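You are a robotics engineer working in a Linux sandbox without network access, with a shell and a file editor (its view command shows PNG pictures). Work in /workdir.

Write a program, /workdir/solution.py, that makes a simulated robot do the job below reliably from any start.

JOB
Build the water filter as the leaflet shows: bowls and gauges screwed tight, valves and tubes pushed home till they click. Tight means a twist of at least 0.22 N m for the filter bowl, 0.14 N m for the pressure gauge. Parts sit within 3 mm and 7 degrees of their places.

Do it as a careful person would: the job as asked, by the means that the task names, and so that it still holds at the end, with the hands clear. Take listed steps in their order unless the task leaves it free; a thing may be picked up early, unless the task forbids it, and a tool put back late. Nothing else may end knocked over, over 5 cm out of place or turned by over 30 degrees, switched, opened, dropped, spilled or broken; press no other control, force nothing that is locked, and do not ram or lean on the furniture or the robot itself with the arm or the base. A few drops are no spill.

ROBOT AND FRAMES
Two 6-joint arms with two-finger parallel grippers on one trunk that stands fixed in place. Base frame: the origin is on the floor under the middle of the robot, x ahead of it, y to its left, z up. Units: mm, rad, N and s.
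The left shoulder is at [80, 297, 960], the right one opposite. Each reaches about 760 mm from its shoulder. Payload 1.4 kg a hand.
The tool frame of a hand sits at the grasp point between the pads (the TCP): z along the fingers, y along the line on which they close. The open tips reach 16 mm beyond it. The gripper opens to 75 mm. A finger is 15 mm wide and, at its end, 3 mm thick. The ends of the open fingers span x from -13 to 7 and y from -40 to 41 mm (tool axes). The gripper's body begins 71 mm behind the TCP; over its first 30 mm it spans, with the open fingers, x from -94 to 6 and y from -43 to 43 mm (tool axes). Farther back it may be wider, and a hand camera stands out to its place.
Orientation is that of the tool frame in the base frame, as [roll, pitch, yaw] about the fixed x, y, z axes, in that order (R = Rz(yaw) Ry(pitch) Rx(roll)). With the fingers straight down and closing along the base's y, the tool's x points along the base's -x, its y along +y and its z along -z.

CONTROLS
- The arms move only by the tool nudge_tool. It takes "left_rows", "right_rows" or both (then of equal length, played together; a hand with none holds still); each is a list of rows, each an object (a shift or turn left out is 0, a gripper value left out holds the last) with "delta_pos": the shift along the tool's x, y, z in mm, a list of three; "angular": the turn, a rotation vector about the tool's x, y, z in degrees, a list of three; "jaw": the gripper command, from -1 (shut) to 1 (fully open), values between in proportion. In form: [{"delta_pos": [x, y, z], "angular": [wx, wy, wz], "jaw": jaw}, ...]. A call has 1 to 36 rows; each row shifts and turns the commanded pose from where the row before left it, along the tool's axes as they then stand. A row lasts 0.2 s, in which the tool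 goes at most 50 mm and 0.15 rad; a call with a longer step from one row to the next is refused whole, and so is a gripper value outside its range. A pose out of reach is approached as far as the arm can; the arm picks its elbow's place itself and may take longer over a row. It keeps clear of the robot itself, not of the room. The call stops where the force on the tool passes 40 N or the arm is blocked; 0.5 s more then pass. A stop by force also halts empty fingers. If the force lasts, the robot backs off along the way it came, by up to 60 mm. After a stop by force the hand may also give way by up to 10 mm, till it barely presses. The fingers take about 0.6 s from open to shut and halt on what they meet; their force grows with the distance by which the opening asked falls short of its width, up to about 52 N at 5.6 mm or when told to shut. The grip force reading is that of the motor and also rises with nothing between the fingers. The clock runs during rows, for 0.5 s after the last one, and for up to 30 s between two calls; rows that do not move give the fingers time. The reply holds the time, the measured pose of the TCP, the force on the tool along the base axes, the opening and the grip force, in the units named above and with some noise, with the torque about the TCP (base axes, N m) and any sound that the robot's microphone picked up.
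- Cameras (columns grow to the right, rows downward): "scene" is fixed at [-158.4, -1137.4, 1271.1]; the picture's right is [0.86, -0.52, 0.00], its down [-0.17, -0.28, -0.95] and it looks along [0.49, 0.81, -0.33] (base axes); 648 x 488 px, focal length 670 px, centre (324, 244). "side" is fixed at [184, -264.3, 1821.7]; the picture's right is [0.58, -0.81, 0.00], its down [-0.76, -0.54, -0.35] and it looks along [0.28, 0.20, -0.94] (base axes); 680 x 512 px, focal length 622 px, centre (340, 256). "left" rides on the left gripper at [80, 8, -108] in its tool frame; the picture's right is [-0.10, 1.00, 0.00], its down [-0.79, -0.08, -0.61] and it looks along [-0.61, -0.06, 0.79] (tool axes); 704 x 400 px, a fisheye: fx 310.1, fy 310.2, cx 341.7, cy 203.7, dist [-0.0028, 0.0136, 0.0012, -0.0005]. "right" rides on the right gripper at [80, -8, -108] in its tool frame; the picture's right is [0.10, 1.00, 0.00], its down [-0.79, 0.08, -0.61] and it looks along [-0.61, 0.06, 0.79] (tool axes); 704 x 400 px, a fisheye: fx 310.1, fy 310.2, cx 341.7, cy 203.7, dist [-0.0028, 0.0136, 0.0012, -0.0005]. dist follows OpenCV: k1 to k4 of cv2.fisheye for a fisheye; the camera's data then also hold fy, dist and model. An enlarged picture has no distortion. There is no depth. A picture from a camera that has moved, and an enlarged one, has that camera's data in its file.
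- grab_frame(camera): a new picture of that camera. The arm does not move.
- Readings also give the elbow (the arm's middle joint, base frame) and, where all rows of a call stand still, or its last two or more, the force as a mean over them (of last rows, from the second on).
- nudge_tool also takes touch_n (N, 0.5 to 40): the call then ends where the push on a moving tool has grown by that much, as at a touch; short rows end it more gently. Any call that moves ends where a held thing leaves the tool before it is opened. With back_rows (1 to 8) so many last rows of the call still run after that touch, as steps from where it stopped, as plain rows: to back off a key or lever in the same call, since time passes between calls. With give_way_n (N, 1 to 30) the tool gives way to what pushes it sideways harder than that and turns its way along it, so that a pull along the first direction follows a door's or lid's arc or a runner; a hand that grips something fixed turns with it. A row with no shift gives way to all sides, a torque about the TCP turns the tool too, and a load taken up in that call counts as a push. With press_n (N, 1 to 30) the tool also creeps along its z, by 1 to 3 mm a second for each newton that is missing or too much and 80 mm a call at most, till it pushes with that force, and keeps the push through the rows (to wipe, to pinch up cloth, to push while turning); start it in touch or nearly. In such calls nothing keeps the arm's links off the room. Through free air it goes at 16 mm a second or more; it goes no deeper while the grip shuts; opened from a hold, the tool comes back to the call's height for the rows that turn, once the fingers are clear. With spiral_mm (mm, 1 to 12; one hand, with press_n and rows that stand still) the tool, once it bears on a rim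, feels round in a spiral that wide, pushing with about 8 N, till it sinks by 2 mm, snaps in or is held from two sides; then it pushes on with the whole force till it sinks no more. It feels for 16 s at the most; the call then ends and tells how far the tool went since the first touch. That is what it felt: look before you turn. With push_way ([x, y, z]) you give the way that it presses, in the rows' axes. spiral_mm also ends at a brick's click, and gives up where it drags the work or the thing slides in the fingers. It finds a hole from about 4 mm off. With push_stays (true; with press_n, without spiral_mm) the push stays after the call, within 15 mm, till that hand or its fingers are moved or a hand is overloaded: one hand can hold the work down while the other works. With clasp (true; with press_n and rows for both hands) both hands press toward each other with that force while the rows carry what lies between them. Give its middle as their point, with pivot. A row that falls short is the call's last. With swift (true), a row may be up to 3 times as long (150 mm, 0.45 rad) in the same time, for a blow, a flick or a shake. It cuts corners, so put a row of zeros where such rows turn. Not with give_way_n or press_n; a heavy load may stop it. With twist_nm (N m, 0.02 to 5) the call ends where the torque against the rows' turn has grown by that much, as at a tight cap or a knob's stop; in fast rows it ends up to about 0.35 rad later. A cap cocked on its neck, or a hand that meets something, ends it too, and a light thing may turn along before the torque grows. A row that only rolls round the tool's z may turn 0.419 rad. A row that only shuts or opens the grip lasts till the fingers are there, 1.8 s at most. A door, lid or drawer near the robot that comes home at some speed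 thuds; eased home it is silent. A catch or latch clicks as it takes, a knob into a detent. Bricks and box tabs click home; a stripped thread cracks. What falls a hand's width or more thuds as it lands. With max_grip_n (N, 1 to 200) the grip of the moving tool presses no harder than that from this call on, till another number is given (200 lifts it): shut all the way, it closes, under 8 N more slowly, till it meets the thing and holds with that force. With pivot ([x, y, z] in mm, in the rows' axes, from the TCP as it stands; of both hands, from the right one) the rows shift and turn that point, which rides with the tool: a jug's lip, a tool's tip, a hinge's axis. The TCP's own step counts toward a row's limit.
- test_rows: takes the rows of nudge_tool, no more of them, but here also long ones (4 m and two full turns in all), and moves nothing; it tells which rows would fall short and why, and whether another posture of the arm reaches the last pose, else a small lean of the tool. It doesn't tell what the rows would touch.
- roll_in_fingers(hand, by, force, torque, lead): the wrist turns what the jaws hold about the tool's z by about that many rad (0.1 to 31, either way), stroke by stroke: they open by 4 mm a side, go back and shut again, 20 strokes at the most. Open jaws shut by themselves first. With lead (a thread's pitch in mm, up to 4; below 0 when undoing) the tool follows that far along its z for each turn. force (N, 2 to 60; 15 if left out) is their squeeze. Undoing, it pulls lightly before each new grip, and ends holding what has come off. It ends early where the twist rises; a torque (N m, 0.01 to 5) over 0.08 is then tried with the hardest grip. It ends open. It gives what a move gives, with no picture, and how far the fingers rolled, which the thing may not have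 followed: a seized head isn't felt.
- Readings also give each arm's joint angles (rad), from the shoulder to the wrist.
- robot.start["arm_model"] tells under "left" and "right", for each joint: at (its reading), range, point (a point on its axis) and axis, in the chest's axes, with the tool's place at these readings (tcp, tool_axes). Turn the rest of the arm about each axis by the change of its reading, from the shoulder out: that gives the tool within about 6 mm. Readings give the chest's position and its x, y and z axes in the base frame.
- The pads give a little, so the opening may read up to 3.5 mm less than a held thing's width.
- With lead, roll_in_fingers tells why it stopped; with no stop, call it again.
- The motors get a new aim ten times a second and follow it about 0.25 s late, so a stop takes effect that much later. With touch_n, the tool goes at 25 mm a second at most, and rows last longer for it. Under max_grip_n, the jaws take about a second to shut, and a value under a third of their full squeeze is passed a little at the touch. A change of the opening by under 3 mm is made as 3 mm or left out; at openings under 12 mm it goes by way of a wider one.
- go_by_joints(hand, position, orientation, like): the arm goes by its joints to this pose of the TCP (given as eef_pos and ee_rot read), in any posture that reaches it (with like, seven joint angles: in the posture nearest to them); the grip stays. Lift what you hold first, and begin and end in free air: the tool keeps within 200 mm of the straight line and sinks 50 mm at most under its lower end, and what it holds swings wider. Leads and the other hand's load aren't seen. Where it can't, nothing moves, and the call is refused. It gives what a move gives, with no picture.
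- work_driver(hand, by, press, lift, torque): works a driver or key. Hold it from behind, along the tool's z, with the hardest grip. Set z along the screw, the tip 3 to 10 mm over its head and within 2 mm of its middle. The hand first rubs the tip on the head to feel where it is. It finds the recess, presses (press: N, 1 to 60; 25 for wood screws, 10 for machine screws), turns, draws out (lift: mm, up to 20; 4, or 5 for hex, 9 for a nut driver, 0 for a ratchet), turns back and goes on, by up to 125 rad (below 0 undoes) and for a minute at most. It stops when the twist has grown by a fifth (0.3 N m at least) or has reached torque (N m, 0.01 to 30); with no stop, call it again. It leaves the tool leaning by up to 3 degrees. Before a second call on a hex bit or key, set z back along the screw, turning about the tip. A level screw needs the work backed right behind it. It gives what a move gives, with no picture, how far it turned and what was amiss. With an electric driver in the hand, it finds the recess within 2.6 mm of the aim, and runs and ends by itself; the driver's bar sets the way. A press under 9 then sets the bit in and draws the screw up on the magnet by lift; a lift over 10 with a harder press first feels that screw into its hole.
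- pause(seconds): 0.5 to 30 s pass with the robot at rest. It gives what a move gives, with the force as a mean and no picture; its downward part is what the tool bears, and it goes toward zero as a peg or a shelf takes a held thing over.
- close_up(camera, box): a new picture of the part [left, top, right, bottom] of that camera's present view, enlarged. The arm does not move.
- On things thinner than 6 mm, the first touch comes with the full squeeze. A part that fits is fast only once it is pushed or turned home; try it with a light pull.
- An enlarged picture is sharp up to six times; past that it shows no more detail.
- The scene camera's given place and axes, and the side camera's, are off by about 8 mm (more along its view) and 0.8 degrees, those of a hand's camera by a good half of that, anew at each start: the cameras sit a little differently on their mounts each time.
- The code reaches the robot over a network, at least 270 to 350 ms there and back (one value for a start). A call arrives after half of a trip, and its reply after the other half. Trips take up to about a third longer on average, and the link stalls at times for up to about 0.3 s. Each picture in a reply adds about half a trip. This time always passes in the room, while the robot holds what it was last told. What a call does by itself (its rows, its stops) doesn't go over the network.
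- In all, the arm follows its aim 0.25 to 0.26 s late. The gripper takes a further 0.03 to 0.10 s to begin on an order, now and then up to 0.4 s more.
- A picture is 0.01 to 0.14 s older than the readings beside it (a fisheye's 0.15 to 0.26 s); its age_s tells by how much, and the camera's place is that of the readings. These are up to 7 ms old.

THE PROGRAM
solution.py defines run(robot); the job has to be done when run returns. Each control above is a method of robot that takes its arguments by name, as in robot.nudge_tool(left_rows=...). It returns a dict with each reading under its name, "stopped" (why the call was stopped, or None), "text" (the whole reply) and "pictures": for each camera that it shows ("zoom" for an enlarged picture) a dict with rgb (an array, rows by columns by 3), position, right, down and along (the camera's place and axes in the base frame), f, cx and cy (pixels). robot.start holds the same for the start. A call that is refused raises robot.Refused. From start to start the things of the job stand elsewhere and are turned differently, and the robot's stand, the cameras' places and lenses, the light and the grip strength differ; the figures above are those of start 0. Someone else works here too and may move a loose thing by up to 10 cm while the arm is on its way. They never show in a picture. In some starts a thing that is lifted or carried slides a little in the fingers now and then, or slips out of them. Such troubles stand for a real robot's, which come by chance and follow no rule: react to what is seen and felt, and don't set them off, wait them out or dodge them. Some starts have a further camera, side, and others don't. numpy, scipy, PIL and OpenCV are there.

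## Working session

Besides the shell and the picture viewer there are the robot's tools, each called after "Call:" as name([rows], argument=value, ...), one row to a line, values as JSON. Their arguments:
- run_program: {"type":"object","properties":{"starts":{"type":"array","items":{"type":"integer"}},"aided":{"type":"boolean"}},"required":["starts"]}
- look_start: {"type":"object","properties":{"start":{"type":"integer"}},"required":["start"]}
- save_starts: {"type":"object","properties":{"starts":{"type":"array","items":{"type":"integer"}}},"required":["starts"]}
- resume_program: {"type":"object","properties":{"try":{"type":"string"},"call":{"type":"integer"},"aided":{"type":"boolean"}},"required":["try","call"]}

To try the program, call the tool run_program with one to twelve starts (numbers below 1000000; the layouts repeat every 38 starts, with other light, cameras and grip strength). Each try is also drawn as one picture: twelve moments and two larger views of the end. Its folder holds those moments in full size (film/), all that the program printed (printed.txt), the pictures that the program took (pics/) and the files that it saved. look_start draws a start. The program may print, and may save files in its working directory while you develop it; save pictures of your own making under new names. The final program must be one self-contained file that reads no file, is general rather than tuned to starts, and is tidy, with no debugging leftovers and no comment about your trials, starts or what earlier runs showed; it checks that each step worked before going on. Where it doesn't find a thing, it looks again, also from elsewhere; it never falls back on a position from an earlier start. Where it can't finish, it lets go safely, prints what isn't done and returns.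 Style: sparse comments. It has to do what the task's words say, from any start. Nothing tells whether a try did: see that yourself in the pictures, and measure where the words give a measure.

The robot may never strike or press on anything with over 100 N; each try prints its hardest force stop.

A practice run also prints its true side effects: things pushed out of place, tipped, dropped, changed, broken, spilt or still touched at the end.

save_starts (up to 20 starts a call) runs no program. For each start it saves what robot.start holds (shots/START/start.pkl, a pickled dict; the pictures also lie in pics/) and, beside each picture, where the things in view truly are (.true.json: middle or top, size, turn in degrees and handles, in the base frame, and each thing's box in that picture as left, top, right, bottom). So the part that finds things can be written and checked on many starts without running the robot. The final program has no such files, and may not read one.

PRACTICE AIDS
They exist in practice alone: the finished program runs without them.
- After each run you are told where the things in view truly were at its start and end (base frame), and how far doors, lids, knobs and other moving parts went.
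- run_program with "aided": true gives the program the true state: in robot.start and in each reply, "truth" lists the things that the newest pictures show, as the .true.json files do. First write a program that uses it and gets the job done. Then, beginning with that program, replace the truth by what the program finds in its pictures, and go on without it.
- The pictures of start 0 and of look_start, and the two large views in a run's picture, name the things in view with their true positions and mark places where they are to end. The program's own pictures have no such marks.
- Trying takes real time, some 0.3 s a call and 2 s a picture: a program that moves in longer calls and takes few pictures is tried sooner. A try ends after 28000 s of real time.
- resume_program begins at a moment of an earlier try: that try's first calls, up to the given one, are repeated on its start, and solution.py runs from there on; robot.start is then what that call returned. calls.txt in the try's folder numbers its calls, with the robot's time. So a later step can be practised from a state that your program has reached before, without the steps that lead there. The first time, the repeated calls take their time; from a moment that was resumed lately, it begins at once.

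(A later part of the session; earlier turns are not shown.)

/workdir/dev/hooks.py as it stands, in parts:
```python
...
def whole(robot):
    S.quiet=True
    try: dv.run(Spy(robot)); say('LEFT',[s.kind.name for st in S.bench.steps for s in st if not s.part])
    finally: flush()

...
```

```bash
cd /workdir/dev; cat p6_plan.py p7_hand.py
```

```text
# ---------------------------------------------------------------- choosing grasps

STANDOFF, SPARE = 48.0, 13.0
Move = collections.namedtuple('Move', 'cost arm grip take put goal last')


class Seat:
    """Where a part is to end, and heights above that: where it enters its fitting, up to where it then
    slides freely, where it is brought in, and where it is let go."""

    def __init__(self, kind, at, z, entry, free, lift, drop=0.0):
        self.kind, self.T, self.part = kind, shift(*at, z), None
        self.entry, self.free, self.lift, self.drop = entry, free, lift, drop


def steps():
    """The leaflet's steps, in order."""
    return [[Seat(GASKET, p, DECK, 19.4, 14, 45, drop=9) for p in NECKS],
            [Seat(k, p, NECK_TOP, 15.1, 0, 30) for k, p in zip(CARTRIDGES, NECKS)],
            [Seat(BOWL, p, DECK + 6, 13.4, 8.7, 112, drop=8) for p in NECKS],
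            [Seat(GAUGE, p, DECK, 10.8, 5, 26) for p in STUDS],
            [Seat(k, p, DECK + 4, 15.7, 1, 35) for k, p in zip(VALVES, STUBS)],
            [Seat(k, p, DECK + 34, 18, 2, 48) for k, p in zip(TUBES, STUBS)]]


def penalty(margin, least, poor, good):
    """What a small margin costs: little down to a poor one, then steeply more."""
    want = np.maximum((good - margin) / (good - poor), 0)
    return np.where(margin > least, 3 * want ** 2 + 25 * np.maximum(want - 1, 0), np.inf)


@functools.cache
def possible(kind):
    """Which grasps leave the hand clear of the part itself."""
    free = np.zeros(kind.grasps.shape[:2], bool)
    for k, width in enumerate(kind.widths):
        poses = [(kind.grasps[k], width + 1, 0.2), (kind.grasps[k] @ shift(z=-15), width + SPARE, 1)]
        free[k] = np.all([clearance(apply(T, hand_balls(gap, 0)[:, :3]), hand_balls(gap, 0)[:, 3], [kind.at(np.eye(4))], -1e3) > least
                          for T, gap, least in poses], 0)
    return free


class Planner:
    """Finds the way of a part to its seat, by up to two rests on the bench."""

    def __init__(self, bench, part):
        self.bench, self.part, self.kind = bench, part, part.kind
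        steep = np.minimum(abs(self.kind.tilts), abs(np.pi - self.kind.tilts))
        self.each = (1 + 0.3 * steep ** 2)[:, None]

    def over_bench(self, T):
        free, up = possible(self.kind).copy(), (T @ self.kind.grasps)[..., 2, :]
        for width in np.unique(self.kind.widths):
            balls, some = hand_balls(width + SPARE, 0), self.kind.widths == width
            free[some] &= (up[some] @ np.c_[balls[:, :3], np.ones(len(balls))].T - balls[:, 3]).min(-1) > 0.5
        return free

    def reach(self, T, allowed, lift=30.0):
        """Cost of each hand, grip and heading for the part at T, by the joints alone. A straight arm aims badly."""
        cost, tools = np.full((2, *allowed.shape), np.inf), T @ self.kind.grasps[allowed]
        for side, arm in enumerate(self.bench.arms):
            q = arm.joints(tools)
            margin = np.minimum(slack(q), q[:, 2] - (0.6 if T[2, 3] > DECK - 1 else 0.45))
            some = margin > 0.03
            for way in (shift(z=lift) @ tools[some], tools[some] @ shift(z=-STANDOFF)):
                margin[some] = np.minimum(margin[some], slack(arm.joints(way)) + 0.02)
            cost[side][allowed] = penalty(margin, 0.03, 0.1, 0.45)
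        return cost

    def crowding(self, T, cost, ways):
        """Adds the cost of what stands near the hand at T and after these moves (up, back)."""
        bodies = self.bench.bodies(self.part) + [WALL]
        for side, arm in enumerate(self.bench.arms):
            for width in np.unique(self.kind.widths):
                some = np.isfinite(cost[side]) & (self.kind.widths == width)[:, None]
                if some.any():
                    tools = T @ self.kind.grasps[some]
                    room = [clearance(*arm.balls(arm.joints(shift(z=up) @ tools @ shift(z=-back)), width + (SPARE if up == 0 else 0)),
                                      bodies, -4, 12) for up, back in ways]
                    cost[side][some] += penalty(np.min(room, 0), -1.5, 1.5, 10)
                    if self.kind is GASKET and T[2, 3] < DECK:
                        squashed = clearance(*arm.balls(arm.joints(tools), 35.0), bodies, -4, 12)
                        cost[side][some] += np.where(squashed > 2, 0, 12)
        return cost

    def handling(self, T, lift=30.0):
        ways = [(0, 0), (0, STANDOFF / 2), (0, STANDOFF), (lift / 2, 0), (lift, 0)]
        return self.crowding(T, self.reach(T, self.over_bench(T), lift), ways)

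    def turnable(self, T):
        """Cost of holding the part at T, and for how many steps of heading a hand can turn it clockwise from there."""
        cost = self.crowding(T, self.reach(T, self.over_bench(T), 8.0), [(0, 0)])
        return cost, np.cumprod([np.roll(cost, k, -1) < 1.5 for k in range(1, 8)], 0).sum(0)

    def finishing(self, seat):
        cost = self.handling(shift(z=seat.drop) @ seat.T, seat.lift - seat.drop) + 1.5 * self.each
        return cost + (self.kind in VALVES + TUBES) * 3 * self.kind.tilts[:, None] ** 2

    def wrench(self, T):
        """The best arm, grip, first heading and number of headings to screw the part at T."""
        span = self.turnable(T)[1]
        cost = self.handling(T, 8.0) + 2 * self.each + np.where(span > 1, 20 / np.maximum(span, 1), np.inf)
        cost += 9 * (self.kind.widths > self.kind.widths.min())[:, None]
        side, grip, heading = best = np.unravel_index(np.argmin(cost), cost.shape)
        if np.isinf(cost[best]):
            raise Trouble('no way to turn it')
        return self.bench.arms[side], grip, heading, span[best]

    def rests(self, lying):
        """Free places to put the part down: poses, their rough costs, and the cost of using them."""
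        kind, radius = self.kind, self.kind.radius if lying else self.kind.widths.max() / 2
        step = 90 if lying else 40
        x, y = grid(np.arange(BENCH_X[0] + radius + 22, 200, step), np.arange(-480, 481, step + 10))
        room = clearance(np.c_[x, y, 0 * x + 3][:, None], radius, self.bench.bodies(self.part), -1e3, 60)
        edge = np.minimum(x - BENCH_X[0], BENCH_Y[1] - abs(y))
        ways = [rz(a) @ rest for rest in kind.rests if rest[2, 2] < 0.5 for a in HEADINGS[::2]] if lying else [shift()]
        for way in ways:
            allowed = self.over_bench(way) if lying or kind.round else np.repeat(self.over_bench(way).any(1)[:, None], 24, 1)
            for k in np.flatnonzero(room > 16):
                T = shift(x[k], y[k]) @ way
                cost, price = self.reach(T, allowed), 1 + lying + 20 / room[k] + 40 / edge[k] + 8 * (kind in TUBES)
                for j in range(0, 24, 24 if lying or kind.round else 2):
                    yield T @ rz(HEADINGS[j]), np.where(self.over_bench(way) if j == 0 else possible(kind), np.roll(cost, -j, -1), np.inf), price

    def spare(self, arm):
        """Where the held part can be put down as it is held: where it came from, or else at a free place."""
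        homes = [] if self.kind in TUBES else [self.part.home]
        others = (T @ rz(a) for lying in (False, True) for T, *_ in sorted(self.rests(lying), key=lambda r: r[2])
                  for a in HEADINGS[:24 if self.kind.round else 1])
        for T in itertools.chain(homes, others):
            q = arm.joints(shift(z=[0, 30]) @ T @ inv(arm.load[1]))
            if slack(q).min() > 0.03 and clearance(*arm.balls(q), self.bench.obstacles(arm), -4).min() > 0:
                return T
        raise Trouble('no place to put it down')

    def plan(self, seat):
        """The next move, with the cost of all that remain."""
        def least(cost):
            return cost.min(-1, keepdims=True) if self.kind.round else cost

        start, end = self.handling(self.part.T), self.finishing(seat)
        poses, costs, prices, exact = [seat.T], [end], [0.0], {0}
        for wider in (None, False, True):
            for T, cost, price in self.rests(wider) if wider is not None else []:
                if np.isfinite(cost).any():
                    poses.append(T), costs.append(cost.astype(np.float32)), prices.append(price)
            table = np.array([least(c) for c in costs], np.float32)
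            for _ in range(80):
                # onward[n][k]: the least cost from resting at place k, with n more moves at most
                onward = [np.r_[0, [np.inf] * (len(poses) - 1)]]
                leave = [table[0]]
                for _ in range(2):
                    onward.append(np.r_[0, (table[1:] + self.each + leave[-1]).min((1, 2, 3), initial=np.inf) + prices[1:]])
                    leave.append((table + onward[-1][:, None, None, None]).min(0))
                here, way = least(start), []
                for n in (2, 1, 0):
                    total = here + self.each + leave[n]
                    grip = np.unravel_index(np.argmin(total), total.shape)
                    way.append((total[grip], grip, int(np.argmin(table[(slice(None), *grip)] + onward[n]))))
                    here = table[way[-1][2]]
                    if way[-1][2] == 0:
                        break
                rough = {k for *_, k in way} - exact
                if not rough or np.isinf(way[0][0]):
                    break
                for k in rough:
                    costs[k] = self.handling(poses[k])
                    table[k] = least(costs[k])
                exact |= rough
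            total, (side, grip, heading), k = way[0]
            if not rough and total < least(end).min() + {None: 4.5, False: 11, True: np.inf}[wider]:
                take, put = (c[side, grip].argmin() if self.kind.round else heading for c in (start, costs[k]))
                return Move(total, self.bench.arms[side], grip, take, put, poses[k] @ rz(HEADINGS[put] - HEADINGS[take]), k == 0)
        raise Trouble('no way to take it there')


# ---------------------------------------------------------------- handling

def spun(prior, kind, T):
    """A round part's turn about its own axis does not show; a valve's may be a little off."""
    axis = np.outer(np.r_[0, 0, 0, T[:3, 2]], np.r_[0, 0, 0, T[:3, 2]])
    return (np.eye(6) - axis) @ prior @ (np.eye(6) - axis) + (not kind.round) * (3 * DEG) ** 2 * axis


class Hands(Bench):
    """Takes parts, carries them and puts them down."""

    def refresh(self, arm, part):
        """Looks at a part and its neighbours from above. Returns whether all are where they were."""
        near = [p for p in self.parts if p.T is not None and not p.fitted and norm(p.centre - part.centre) < 170]
        before = [p.centre for p in near]
        self.face(arm, part.centre, 250)
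        view = arm.look(corners(part.centre, 150))
        self.review(arm, view)
        for p in sorted(near, key=lambda p: p is part):
            if p.T is not None:
                p.doubt = 3.0
                self.see(arm, view, p, [p.T], 0.6, 0.7)
        return all(p.T is not None and norm(p.centre - c) < 6 for p, c in zip(near, before))

    def take(self, arm, part, grip, heading):
        kind, grasp, back = part.kind, part.kind.grasps[grip, heading], shift(z=-STANDOFF)
        self.use(arm)
        self.travel(arm, arm.joints(part.T @ grasp @ back), min(kind.widths[grip] + SPARE, OPEN))
        part.home = part.T
        for part.doubt in (4.0, 1.5, 1.0):
            arm.settle(part.T @ grasp @ back, 3.0)
            view = arm.look(corners(part.centre, 1.1 * part.radius + 12))
            if not self.see(arm, view, part, [part.T] if part.sure else alike(kind, part.T, view.T[:3, 3])):
                part.T = None
            if part.T is None or norm(between(part.home, part.T)[3:]) > 20 * DEG:
                raise Trouble(f'the {kind.name} is not as it was')
            if part.doubt < 4 and norm(between(arm.T, part.T @ grasp @ back)[:3]) < 5:
                break
        self.reach_in(arm, part.T @ grasp)
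        arm.grip(kind.force)
        if kind is GASKET and arm.gap > 41:
            # the fingertips have met the rack
            arm.relax(kind.widths[grip] + SPARE)
            arm.settle(shift(z=3) @ part.T @ grasp, 1.2)
            arm.grip(kind.force)
        arm.load, part.home, part.T = (part, inv(arm.T) @ part.T), part.T, None
        part.gripped = arm.load[1]
        if not kind.widths[grip] * (0.5 if kind is GASKET else 0.95) - 4 < arm.gap < kind.widths[grip] + 4:
            arm.load = None
            raise Trouble(f'the fingers missed the {kind.name}')
        if arm.line(shift(z=30) @ arm.T):
            raise Trouble(f'the {kind.name} did not come up')
        if kind is not GASKET:
            self.measure_grip(arm)

    def reach_in(self, arm, goal):
        arm.settle(goal @ shift(z=-14), 2.0)
        arm.settle(goal, 1.2)

    def held(self, arm):
        return arm.T @ arm.load[1]

    def look_held(self, arm, extra=()):
        return arm.look(np.vstack([apply(self.held(arm), part_balls(arm.load[0].kind)[:, :3]), corners(arm.T[:3, 3], 50), *extra]))

    def see_held(self, arm, view, prior=None):
        """Corrects how the part lies in the fingers. Every fit starts from how it was gripped, lest errors add up."""
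        part, pivot = arm.load[0], arm.T[:3, 3]
        view.T, view.contrast = arm.camera(arm.x), 0.01
        if prior is None:
            prior = spread([2, 0.5, 2], [1, 6, 1], arm.T) if part.kind is GASKET else spread([0.8, 0.5, 0.8], [1, 1, 1], arm.T)
        T = arm.T @ part.gripped
        fit = view.fit([part.at(T)], self.bodies() + arm.own()[:1], pivot, spun(prior, part.kind, T))
        if fit.share < 0.42 or fit.count < 20:
            return 0.0
        if part.kind is not GAUGE or norm(fit.step[:3]) > 2:
            arm.load = part, inv(arm.T) @ motion(fit.step, pivot) @ T
        return fit.share

    def measure_grip(self, arm):
        """Finds out, where the held part shows all round, whether it has slid."""
        part, view = arm.load[0], self.look_held(arm)
        close = self.see_held(arm, view, None if part.kind is GASKET else spread([1.5, 1, 1.5], [1.2, 2.5, 1.2], arm.T))
        load = arm.load
        if close > 0.9 or self.see_held(arm, view, spread([5, 1, 5], [2, 9, 2], arm.T)) < close + 0.1:
            arm.load = load
        part.gripped = arm.load[1]

    def let_go(self, arm):
        """Opens the fingers a little and backs them off."""
        arm.relax()
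        part = arm.load[0]
        part.T, arm.load = self.held(arm), None
        arm.relax(min(max(arm.gap, part.kind.widths.min()) + SPARE, OPEN))
        arm.line(arm.T @ shift(z=-STANDOFF))

    def bring(self, arm, T):
        self.travel(arm, arm.joints(T @ inv(arm.load[1])))

    def lower(self, arm, goal, height, rows=3):
        """Takes the held part's lower end straight to a height above its goal."""
        return arm.creep(arm.load[1][:3, 3], goal[:3, 3] + height * Z - self.held(arm)[:3, 3], rows)

    def put_down(self, arm, T):
        part = arm.load[0]
        self.bring(arm, shift(z=30) @ T)
        self.measure_grip(arm)
        arm.settle(shift(z=8) @ T @ inv(arm.load[1]), 1.5)
        self.lower(arm, T, -3)
        self.let_go(arm)
        part.T = part.home = shift(*(part.centre - apply(T, part.middle))[:2]) @ T

    def look_over(self, arm, at):
        """Looks at the held part and the manifold round a place, and corrects what is known of both."""
        view = self.look_held(arm, [[(0, np.clip(at[1] + y, -180, 180), DECK) for y in (-120, 120)], corners(at, 60)])
        self.fix(arm, view, at)
        return self.see_held(arm, view)

    def align(self, arm, goal):
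        """Brings the held part to a pose over the manifold."""
        for turn in range(6):
            arm.settle(goal @ inv(arm.load[1]), 1.5 if turn else 2.5, arm.load[1][:3, 3])
            before = self.held(arm)
            seen = self.look_over(arm, goal[:3, 3] - 20 * Z)
            if not seen:
                self.measure_grip(arm)
            miss = between(self.held(arm), goal)
            if seen and norm(between(before, self.held(arm))[:3]) < 2 and norm(miss[:2]) < 3 and norm(miss[3:]) < 2 * DEG:
                return
        if not seen or norm(miss[:2]) > 5:
            raise Trouble('the part could not be lined up')
```

```bash
cd /workdir/dev; cat p8_job.py; cat dv.py; cat lg.sh; cat show.py
```

```text
# ---------------------------------------------------------------- the job

# where to try a fitting: along the camera's line of sight, which is known least well, and across it
TRIES = [(0, 0), (0, 0), (1.6, 0), (-1.6, 0), (0.8, 1.3), (-0.8, -1.3), (3, 0), (-3, 0), (-0.8, 1.3), (0.8, -1.3), (4.4, 0), (-4.4, 0)]
# pitch, grip force, and the rise of the twist (N m) that counts as tight
THREADS = {BOWL: (3.0, 28.0, 0.26), GAUGE: (1.67, 20.0, 0.16)}


class Job(Hands):
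    """Puts each part into its seat."""

    def __init__(self, robot):
        super().__init__(robot)
        self.steps = steps()

    def enter(self, arm, seat, goal):
        """Lowers the held part into its fitting; where it lands on the rim, it is tried a little aside."""
        depth = min(seat.entry - seat.free, 7)
        for k, (along, across) in enumerate(TRIES):
            if k % 4 == 0:
                arm.settle(shift(z=seat.lift) @ goal @ inv(arm.load[1]), 4.0)
                self.measure_grip(arm)
                if seat.kind is BOWL:
                    self.align(arm, shift(z=seat.lift - 5) @ goal)
            self.align(arm, shift(z=seat.entry + 7) @ goal)
            sight = unit((goal - arm.camera(arm.x))[:3, 3] * [1, 1, 0])
            aim = shift(*(along * sight + across * np.cross(Z, sight))) @ goal
            arm.hover(arm.load[1][:3, 3], aim[:3, 3] + (seat.entry + 2.5) * Z, 0.8)
            self.lower(arm, aim, seat.entry - depth - 2, 1)
            arm.relax()
            self.look_over(arm, goal[:3, 3])
            off = between(goal, self.held(arm))
            if off[2] < seat.entry - 0.6 * depth and norm(off[:2]) < 4 + abs(along) and norm(off[3:5]) < 8 * DEG:
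                return
            arm.line(shift(z=seat.entry + 6 - off[2]) @ arm.T)
        raise Trouble(f'the {seat.kind.name} does not go in')

    def push(self, arm, force):
        """Bears straight down on the held part, and eases off again."""
        lead, ramp = arm.lead(arm.q, arm.load[1][:3, 3], force), np.linspace(0, 1, int(force / 3) + 3)
        return arm.play([arm.q + u * lead for u in (*ramp[1:], 1, 1, 1, *ramp[-2::-1], 0)], free=False)

    def fit_gasket(self, arm, seat, goal):
        self.enter(arm, seat, goal)
        self.lower(arm, goal, seat.drop - 2)
        self.let_go(arm)

    def fit_cartridge(self, arm, seat, goal):
        self.enter(arm, seat, goal)
        self.lower(arm, goal, -3)
        self.push(arm, 6.0)
        self.let_go(arm)

    def fit_plug(self, arm, seat, goal):
        """A valve or a tube is pushed ever harder till it clicks."""
        self.enter(arm, seat, goal)
        clicks = arm.clicks
        self.lower(arm, goal, seat.free - 1)
        for force in (6, 12, 17, 22, 27, 32, 36):
            self.push(arm, force)
            if arm.clicks > clicks:
                return self.let_go(arm)
        raise Trouble(f'the {seat.kind.name} does not click')

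    def fit_threaded(self, arm, seat, goal):
        part = arm.load[0]
        self.enter(arm, seat, goal)
        self.lower(arm, goal, seat.free - 1)
        self.let_go(arm)
        part.T = shift(z=seat.free) @ seat.T
        return self.tighten(seat, part)

    def tighten(self, seat, part):
        """Takes a new hold of a part that stands on its thread, and screws it down."""
        arm, grip, heading, span = Planner(self, part).wrench(part.T)
        grasp = part.kind.grasps[grip, heading]
        self.use(arm)
        self.travel(arm, arm.joints(part.T @ grasp @ shift(z=-STANDOFF)), part.kind.widths[grip] + SPARE + 2)
        self.fix(arm, self.look_seat(arm, part), part.centre)
        self.reach_in(arm, part.T @ grasp)
        self.screw(arm, seat, part, grasp, span)
        arm.line(arm.T @ shift(z=-STANDOFF))
        return arm

    def screw(self, arm, seat, part, grasp, span):
        """Turns the part in strokes. The grip is just so firm that the pads slip once it is well tight."""
        (pitch, force, needed), free, tight = THREADS[part.kind], [], 0
        angles, axis = np.linspace(0, span * 15 - 4, span + 1) * DEG, apply(inv(grasp), grasp[2, 3] * Z)
        stroke = angles[-1] / (2 * np.pi)
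        for turns in np.arange(stroke, 7, stroke):
            arm.grip(force * np.clip(1 + 0.3 * (turns - 3.6), 1, 1.5))
            if abs(arm.gap - part.kind.widths.min()) > 6:
                raise Trouble(f'the fingers missed the {part.kind.name}')
            aims = arm.paced([arm.joints(shift(z=-pitch * a / (2 * np.pi)) @ part.T @ rz(-a) @ grasp) for a in angles[1:]], 20.0)
            aims = [q + arm.lead(q, axis, 2.5) for q in aims]
            if arm.play([*aims, aims[-1]], free=False):
                raise Trouble(f'the hand met something while turning the {part.kind.name}')
            twist = arm.twist(axis)
            arm.relax()
            arm.relax(arm.gap + SPARE + 3)
            part.T = shift(z=-min(pitch * stroke, part.T[2, 3] - seat.T[2, 3])) @ part.T
            if turns < 2.4:
                free.append(twist)
            tight += turns > 2.4 and twist > np.median(free) + needed
            if tight == 2:
                return
            arm.follow([arm.joints(part.T @ rz(-a) @ grasp) for a in angles[-2::-1]], 30.0)
            arm.settle(part.T @ grasp, 2.0)
        raise Trouble(f'the {part.kind.name} does not get tight')

    def look_seat(self, arm, part):
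        ends = [(0, np.clip(part.centre[1] + y, -180, 180), DECK) for y in (-110, 110)]
        return arm.look(np.vstack([corners(part.centre, part.radius + 10), ends]))

    def check(self, arm, seat, part):
        """Whether the part is seen to sit in its seat."""
        for turn in range(4):
            part.T = seat.T
            if turn:
                self.face(arm, part.centre, 240, turn)
            view = self.look_seat(arm, part)
            if self.fix(arm, view, part.centre):
                view.contrast = 0.01
                fit = view.fit([part], self.bodies(part) + arm.own(), part.centre, spun(spread(2.5, 3), part.kind, part.T))
                if fit.share > 0.55 and fit.count > 25 and norm(fit.step[:3]) < 3 and norm(fit.step[3:]) < 6 * DEG:
                    return True
        part.home, part.T = seat.T, None
        return False

    def choose(self, seat):
        self.survey()
        for part in sorted((p for p in self.parts if p.kind is seat.kind and p.T is not None and not p.fitted),
                           key=lambda p: norm(p.centre - seat.T[:3, 3])):
            with contextlib.suppress(Trouble):
                return part, Planner(self, part).plan(seat)
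        raise Trouble(f'no {seat.kind.name} can be taken')

    def fill(self, seat):
        """Takes a part to the seat, by way of rests on the bench if need be."""
        fit = (self.fit_gasket if seat.kind is GASKET else self.fit_cartridge if seat.kind in CARTRIDGES
               else self.fit_threaded if seat.kind in THREADS else self.fit_plug)
        for _ in range(8):
            part, move = self.choose(seat)
            if not self.refresh(move.arm, part):
                continue
            self.take(move.arm, part, move.grip, move.take)
            if move.last:
                self.bring(move.arm, shift(z=seat.lift) @ move.goal)
                arm = fit(move.arm, seat, move.goal) or move.arm
                if not self.check(arm, seat, part):
                    raise Trouble(f'the {part.kind.name} is not in its seat')
                seat.part, part.fitted = part, True
                return
            self.put_down(move.arm, move.goal)
        raise Trouble('too many moves')

    def withdraw(self):
        """Puts down what a hand holds, and takes the hands off the work."""
        for arm in self.arms:
            with contextlib.suppress(Trouble):
                if arm.load:
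                    arm.relax()
                    near = clearance(self.held(arm)[None, None, :3, 3], 0, [MANIFOLD], -10, 70)[0] < 60
                    arm.line(shift(z=max(100 + 50 * (arm.load[0].kind is BOWL) - self.held(arm)[2, 3], 0) * near) @ arm.T)
                    self.put_down(arm, Planner(self, arm.load[0]).spare(arm))
            with contextlib.suppress(Trouble):
                if not arm.load and self.room(arm, arm.q[None])[0] < 20:
                    arm.relax(min(arm.gap + SPARE * (arm.reply[arm.name + '_grasp_force'] > 3), OPEN))
                    arm.line(shift(z=15) @ arm.T @ shift(z=-STANDOFF))

    def attempt(self, work, *arguments):
        try:
            work(*arguments)
            return True
        except (Trouble, self.robot.Refused) as trouble:
            print(f'Trying again: {trouble}.')
            self.withdraw()
            return False

    def build(self):
        if not all(any(self.attempt(self.calibrate, arm) for _ in range(3)) for arm in self.arms):
            return
        self.survey()
        self.find_furniture()
        self.surveyed = True
        for step in self.steps:
            for _, seat in itertools.product(range(5), step):
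                if not seat.part:
                    self.attempt(self.fill, seat)
            if not all(seat.part for seat in step):
                return

    def park(self):
        for arm in self.arms:
            if arm.load:
                self.let_go(arm)
            self.travel(arm, self.rest_pose(arm))


def run(robot):
    job = Job(robot)
    job.build()
    any(job.attempt(job.park) for _ in range(3))
    left = [seat.kind.name for step in job.steps for seat in step if not seat.part]
    print('Not fitted: ' + ', '.join(left) + '.' if left else 'The water filter is built.')
import glob, os, pickle, sys, time
_here=os.path.dirname(os.path.abspath(__file__))
for _f in sorted(glob.glob(_here+'/p[0-9]*.py')):
    exec(compile(open(_f).read(),_f,'exec'))
sys.path.insert(0,_here+'/..')
from mont import montage
np.set_printoptions(suppress=True,precision=2,linewidth=170)
def camT(p):
    T=np.eye(4); T[:3,:3]=Rotation.from_matrix(np.array([p['right'],p['down'],p['along']]).T).as_matrix(); T[:3,3]=p['position']; return T
def draw(view,bodies,others=(),im=None,label=None):
    im=np.clip(view.rgb[:,:,::-1],0,255).astype(np.uint8).copy() if im is None else im
    P,s,a,b=view.edges(bodies,others)
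    if len(P):
        off,like,n=view.offsets(P,s,a,b,3)
        for uv,o,l in zip(view.pixel(P),off,like):
            cv2.circle(im,tuple(int(x) for x in np.round(uv*16)),20,(0,255,0) if abs(o)<1.5 and l>0.35 else (255,0,255),-1,cv2.LINE_AA,4)
    if label is not None: cv2.putText(im,str(label),(5,25),0,0.8,(0,255,255),2)
    return im
#!/bin/bash
# lg.sh RUN [grep-args]: short log
for d in /workdir/runs/$1*; do echo "== $d"; sed -n '/plan /,$p' $d/log.txt | grep -v "   see [a-z ]*True\|route\|fit " | grep -E "${2:-.}" | sed 's/held at//; s/yaw [-0-9./]* //; s/  */ /g' | cut -c1-${3:-150}; done
import sys,pickle,glob,cv2,numpy as np
sys.path.insert(0,'/workdir')
from mont import montage
# show.py RUN cols scale ids...   (an id picks the last picture at or before that call; suffix r = raw)
def load(f):
    d=pickle.load(open(f,'rb')); d['pic']['rgb']=cv2.imdecode(d['jpg'],1)[:,:,::-1].copy(); return d
def files(run): return sorted(glob.glob(glob.glob(f'/workdir/runs/{run}*')[0]+'/rec/*.pkl'))
if __name__=='__main__':
    ims=[]
    for a in sys.argv[4:]:
        run,a=a.split(':') if ':' in a else (sys.argv[1],a)
        f=[f for f in files(run) if int(f[-8:-4])<=int(a.rstrip('r'))][-1]; d=load(f)
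        im=np.clip(d['pic']['rgb']*np.float32(d['balance'])*1.15,0,255).astype(np.uint8)[:,:,::-1].copy()
        if not a.endswith('r'):
            best={}
            for x in d['fits']:
                if x[0] not in best or x[1]>best[x[0]][1] or x[0]=='manifold': best[x[0]]=x
            for k,(name,share,count,uv,ok) in enumerate(best.values()):
                for p,o in zip(uv,ok): cv2.circle(im,tuple(int(x) for x in np.round(p*16)),22,(0,255,0) if o else (255,0,255),-1,cv2.LINE_AA,4)
                cv2.putText(im,f'{name} {share:.2f} {count}',(5,55+22*k),0,0.65,(0,255,255),2)
        cv2.putText(im,f'{d["n"]} {d["hand"]}',(5,28),0,0.9,(0,255,255),2); ims.append(im)
    montage(ims,int(sys.argv[2]),'/tmp/m.png',float(sys.argv[3]))
```

```bash
cd /workdir; cp -r dev bak/dev_c 2>/dev/null; cat > solution.py <<'E'
import sys
sys.path.insert(0,'/workdir/dev')
from hooks import *
def run(robot): whole(robot)
E
cat > dev/build.sh <<'E'
#!/bin/bash
cat /workdir/dev/p[0-8]*.py > /workdir/solution.py; wc -l /workdir/solution.py
E
cat > dev/devsol.sh <<'E'
#!/bin/bash
cat > /workdir/solution.py <<'F'
import sys
sys.path.insert(0,'/workdir/dev')
from hooks import *
def run(robot): whole(robot)
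F
E
chmod +x dev/*.sh
```

```text
(no output)
```

Call:
run_program(starts=[38,39,42,43], aided=true)

```text
start 38: the program ran to its end; ended at 2421 s after 1350 calls; force stops 0; side effects: none; picture: runs/042_start38/film.png
truly, at the start (base frame, mm): bowl gasket middle [415.0, 73.0, 755.0], turned -90.0 degrees; sediment cartridge middle [530.0, 405.0, 782.0], turned 81.0 degrees; bowl gasket middle [415.0, -15.0, 755.0], turned -90.0 degrees; carbon cartridge middle [364.0, 328.0, 782.0], turned 160.0 degrees; bowl gasket middle [415.0, -103.0, 755.0], turned -90.0 degrees; polishing cartridge middle [474.0, 238.0, 782.0], turned -152.0 degrees; filter bowl middle [761.0, -331.0, 767.0], turned 51.0 degrees; filter bowl middle [372.0, -457.0, 767.0], turned 25.0 degrees; filter bowl middle [429.0, -338.0, 767.0], turned -175.0 degrees; pressure gauge middle [401.0, 182.0, 757.0], turned 7.0 degrees; inlet valve middle [576.0, 281.0, 751.0], turned -152.0 degrees; inlet tube middle [492.0, -380.0, 781.0], turned -90.0 degrees; pressure gauge middle [632.0, 356.0, 757.0], turned 103.0 degrees; outlet valve middle [481.0, -471.0, 751.0], turned 135.0 degrees; outlet tube middle [548.0, -380.0, 781.0], turned -90.0 degrees
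truly, at the end (base frame, mm): bowl gasket middle [574.0, 65.0, 773.0], turned -30.0 degrees; sediment cartridge middle [572.0, 65.0, 832.0], turned 37.0 degrees; bowl gasket middle [574.0, -15.0, 773.0], turned -165.0 degrees; carbon cartridge middle [574.0, -15.0, 832.0], turned 57.0 degrees; bowl gasket middle [573.0, -95.0, 773.0], turned -150.0 degrees; polishing cartridge middle [573.0, -95.0, 832.0], turned 165.0 degrees; filter bowl middle [573.0, -15.0, 839.0], turned -142.0 degrees; filter bowl middle [573.0, -95.0, 840.0], turned 178.0 degrees; filter bowl middle [573.0, 65.0, 840.0], turned 116.0 degrees; pressure gauge middle [401.0, 182.0, 757.0], turned 7.0 degrees; inlet valve middle [576.0, 281.0, 751.0], turned -152.0 degrees; inlet tube middle [492.0, -380.0, 781.0], turned -90.0 degrees; pressure gauge middle [632.0, 356.0, 757.0], turned 103.0 degrees; outlet valve middle [481.0, -471.0, 751.0], turned 135.0 degrees; outlet tube middle [548.0, -380.0, 781.0], turned -90.0 degrees
Trying again: the hand met something while turning the bowl.
Trying again: the bowl is not as it was.
Trying again: no bowl can be taken.
Trying again: no bowl can be taken.
Trying again: no bowl can be taken.
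Not fitted: bowl, gauge, gauge, inlet valve, outlet valve, inlet tube, outlet tube.

start 39: the program ran to its end; ended at 1814 s after 1050 calls; force stops 29, the hardest at 50 N; side effects: none; picture: runs/042_start39/film.png
truly, at the start (base frame, mm): bowl gasket middle [415.0, 173.0, 755.0], turned -90.0 degrees; sediment cartridge middle [430.0, 405.0, 782.0], turned 173.0 degrees; bowl gasket middle [415.0, 85.0, 755.0], turned -90.0 degrees; carbon cartridge middle [368.0, 260.0, 782.0], turned -136.0 degrees; bowl gasket middle [415.0, -3.0, 755.0], turned -90.0 degrees; polishing cartridge middle [519.0, 492.0, 782.0], turned -70.0 degrees; filter bowl middle [368.0, -351.0, 767.0], turned 0.0 degrees; filter bowl middle [441.0, -165.0, 767.0], turned -39.0 degrees; filter bowl middle [691.0, -197.0, 767.0], turned 144.0 degrees; pressure gauge middle [446.0, 270.0, 757.0], turned 8.0 degrees; inlet valve middle [371.0, 490.0, 751.0], turned -59.0 degrees; inlet tube middle [492.0, -280.0, 781.0], turned -90.0 degrees; pressure gauge middle [567.0, 399.0, 757.0], turned 127.0 degrees; outlet valve middle [489.0, -42.0, 751.0], turned -2.0 degrees; outlet tube middle [548.0, -280.0, 781.0], turned -90.0 degrees
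truly, at the end (base frame, mm): bowl gasket middle [573.0, 165.0, 773.0], turned 89.0 degrees; sediment cartridge middle [573.0, 164.0, 832.0], turned 161.0 degrees; bowl gasket middle [573.0, 85.0, 773.0], turned -47.0 degrees; carbon cartridge middle [572.0, 85.0, 832.0], turned -135.0 degrees; bowl gasket middle [573.0, 5.0, 773.0], turned -30.0 degrees; polishing cartridge middle [573.0, 5.0, 832.0], turned -71.0 degrees; filter bowl middle [573.0, 5.0, 839.0], turned 177.0 degrees; filter bowl middle [573.0, 165.0, 839.0], turned -170.0 degrees; filter bowl middle [573.0, 85.0, 839.0], turned 172.0 degrees; pressure gauge middle [594.0, 233.0, 791.0], turned 79.0 degrees; inlet valve middle [371.0, 490.0, 751.0], turned -59.0 degrees; inlet tube middle [492.0, -280.0, 781.0], turned -90.0 degrees; pressure gauge middle [567.0, 399.0, 757.0], turned 127.0 degrees; outlet valve middle [489.0, -42.0, 751.0], turned -2.0 degrees; outlet tube middle [548.0, -280.0, 781.0], turned -90.0 degrees
Trying again: the hand met something.
Trying again: the arm met something on its way.
Trying again: the arm met something on its way.
Trying again: the arm met something on its way.
Trying again: the arm met something on its way.
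Trying again: the arm met something on its way.
Trying again: the arm met something on its way.
Trying again: the arm met something on its way.
Trying again: the arm met something on its way.
Trying again: the arm met something on its way.
Not fitted: gauge, gauge, inlet valve, outlet valve, inlet tube, outlet tube.

start 42: the program ran to its end; ended at 2009 s after 1095 calls; force stops 0; side effects: none; picture: runs/042_start42/film.png
truly, at the start (base frame, mm): bowl gasket middle [365.0, -27.0, 755.0], turned -90.0 degrees; sediment cartridge middle [496.0, 327.0, 782.0], turned -36.0 degrees; bowl gasket middle [365.0, -115.0, 755.0], turned -90.0 degrees; carbon cartridge middle [438.0, 226.0, 782.0], turned 125.0 degrees; bowl gasket middle [365.0, -203.0, 755.0], turned -90.0 degrees; polishing cartridge middle [572.0, 187.0, 782.0], turned -152.0 degrees; filter bowl middle [303.0, -347.0, 767.0], turned 29.0 degrees; filter bowl middle [706.0, -436.0, 767.0], turned -85.0 degrees; filter bowl middle [547.0, -388.0, 767.0], turned 15.0 degrees; pressure gauge middle [479.0, 121.0, 757.0], turned 8.0 degrees; inlet valve middle [354.0, 76.0, 751.0], turned -114.0 degrees; inlet tube middle [442.0, -480.0, 781.0], turned -90.0 degrees; pressure gauge middle [307.0, 192.0, 757.0], turned -63.0 degrees; outlet valve middle [431.0, -313.0, 751.0], turned 22.0 degrees; outlet tube middle [498.0, -480.0, 781.0], turned -90.0 degrees
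truly, at the end (base frame, mm): bowl gasket middle [523.0, -35.0, 773.0], turned -152.0 degrees; sediment cartridge middle [522.0, -35.0, 832.0], turned -95.0 degrees; bowl gasket middle [522.0, -115.0, 773.0], turned -61.0 degrees; carbon cartridge middle [523.0, -115.0, 832.0], turned 80.0 degrees; bowl gasket middle [522.0, -195.0, 773.0], turned -76.0 degrees; polishing cartridge middle [523.0, -195.0, 832.0], turned -106.0 degrees; filter bowl middle [523.0, -115.0, 839.0], turned -151.0 degrees; filter bowl middle [523.0, -35.0, 839.0], turned 71.0 degrees; filter bowl middle [523.0, -195.0, 839.0], turned 1.0 degrees; pressure gauge middle [544.0, 33.0, 787.0], turned -39.0 degrees; inlet valve middle [354.0, 76.0, 751.0], turned -114.0 degrees; inlet tube middle [442.0, -480.0, 781.0], turned -90.0 degrees; pressure gauge middle [307.0, 192.0, 757.0], turned -63.0 degrees; outlet valve middle [431.0, -313.0, 751.0], turned 22.0 degrees; outlet tube middle [498.0, -480.0, 781.0], turned -90.0 degrees
Trying again: the bowl is not as it was.
Trying again: row 1 steps farther than a row can; nothing moved.
Trying again: row 1 steps farther than a row can; nothing moved.
Trying again: row 1 steps farther than a row can; nothing moved.
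Trying again: row 1 steps farther than a row can; nothing moved.
Trying again: row 1 steps farther than a row can; nothing moved.
Trying again: row 1 steps farther than a row can; nothing moved.
Trying again: row 1 steps farther than a row can; nothing moved.
Trying again: row 1 steps farther than a row can; nothing moved.
Not fitted: gauge, inlet valve, outlet valve, inlet tube, outlet tube.

start 43: the program ran to its end; ended at 3260 s after 1808 calls; force stops 0; side effects: none; picture: runs/042_start43/film.png
truly, at the start (base frame, mm): bowl gasket middle [415.0, 123.0, 755.0], turned -90.0 degrees; sediment cartridge middle [544.0, 292.0, 782.0], turned -32.0 degrees; bowl gasket middle [415.0, 35.0, 755.0], turned -90.0 degrees; carbon cartridge middle [439.0, 212.0, 782.0], turned -110.0 degrees; bowl gasket middle [415.0, -53.0, 755.0], turned -90.0 degrees; polishing cartridge middle [445.0, 320.0, 782.0], turned 108.0 degrees; filter bowl middle [394.0, -354.0, 767.0], turned 74.0 degrees; filter bowl middle [559.0, -236.0, 767.0], turned 102.0 degrees; filter bowl middle [488.0, -391.0, 767.0], turned -26.0 degrees; pressure gauge middle [552.0, 487.0, 757.0], turned 52.0 degrees; inlet valve middle [462.0, 392.0, 751.0], turned -118.0 degrees; inlet tube middle [492.0, -330.0, 781.0], turned -90.0 degrees; pressure gauge middle [634.0, 335.0, 757.0], turned -124.0 degrees; outlet valve middle [646.0, -396.0, 751.0], turned 30.0 degrees; outlet tube middle [548.0, -330.0, 781.0], turned -90.0 degrees
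truly, at the end (base frame, mm): bowl gasket middle [573.0, 115.0, 773.0], turned -59.0 degrees; sediment cartridge middle [573.0, 115.0, 832.0], turned -32.0 degrees; bowl gasket middle [573.0, 35.0, 773.0], turned -44.0 degrees; carbon cartridge middle [572.0, 35.0, 832.0], turned -109.0 degrees; bowl gasket middle [573.0, -45.0, 773.0], turned -166.0 degrees; polishing cartridge middle [573.0, -45.0, 832.0], turned 93.0 degrees; filter bowl middle [573.0, 35.0, 840.0], turned -167.0 degrees; filter bowl middle [573.0, 115.0, 839.0], turned -168.0 degrees; filter bowl middle [573.0, -45.0, 839.0], turned 147.0 degrees; pressure gauge middle [594.0, -113.0, 787.0], turned 100.0 degrees; inlet valve middle [528.0, 183.0, 798.0], turned -90.0 degrees; inlet tube middle [532.0, 183.0, 842.0], turned -74.0 degrees; pressure gauge middle [594.0, 183.0, 787.0], turned 161.0 degrees; outlet valve middle [528.0, -113.0, 798.0], turned -90.0 degrees; outlet tube middle [532.0, -113.0, 842.0], turned -86.0 degrees
Trying again: the inlet valve is not as it was.
Trying again: the inlet valve is not as it was.
Trying again: the inlet valve is not as it was.
Trying again: the inlet valve is not as it was.
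The water filter is built.
```

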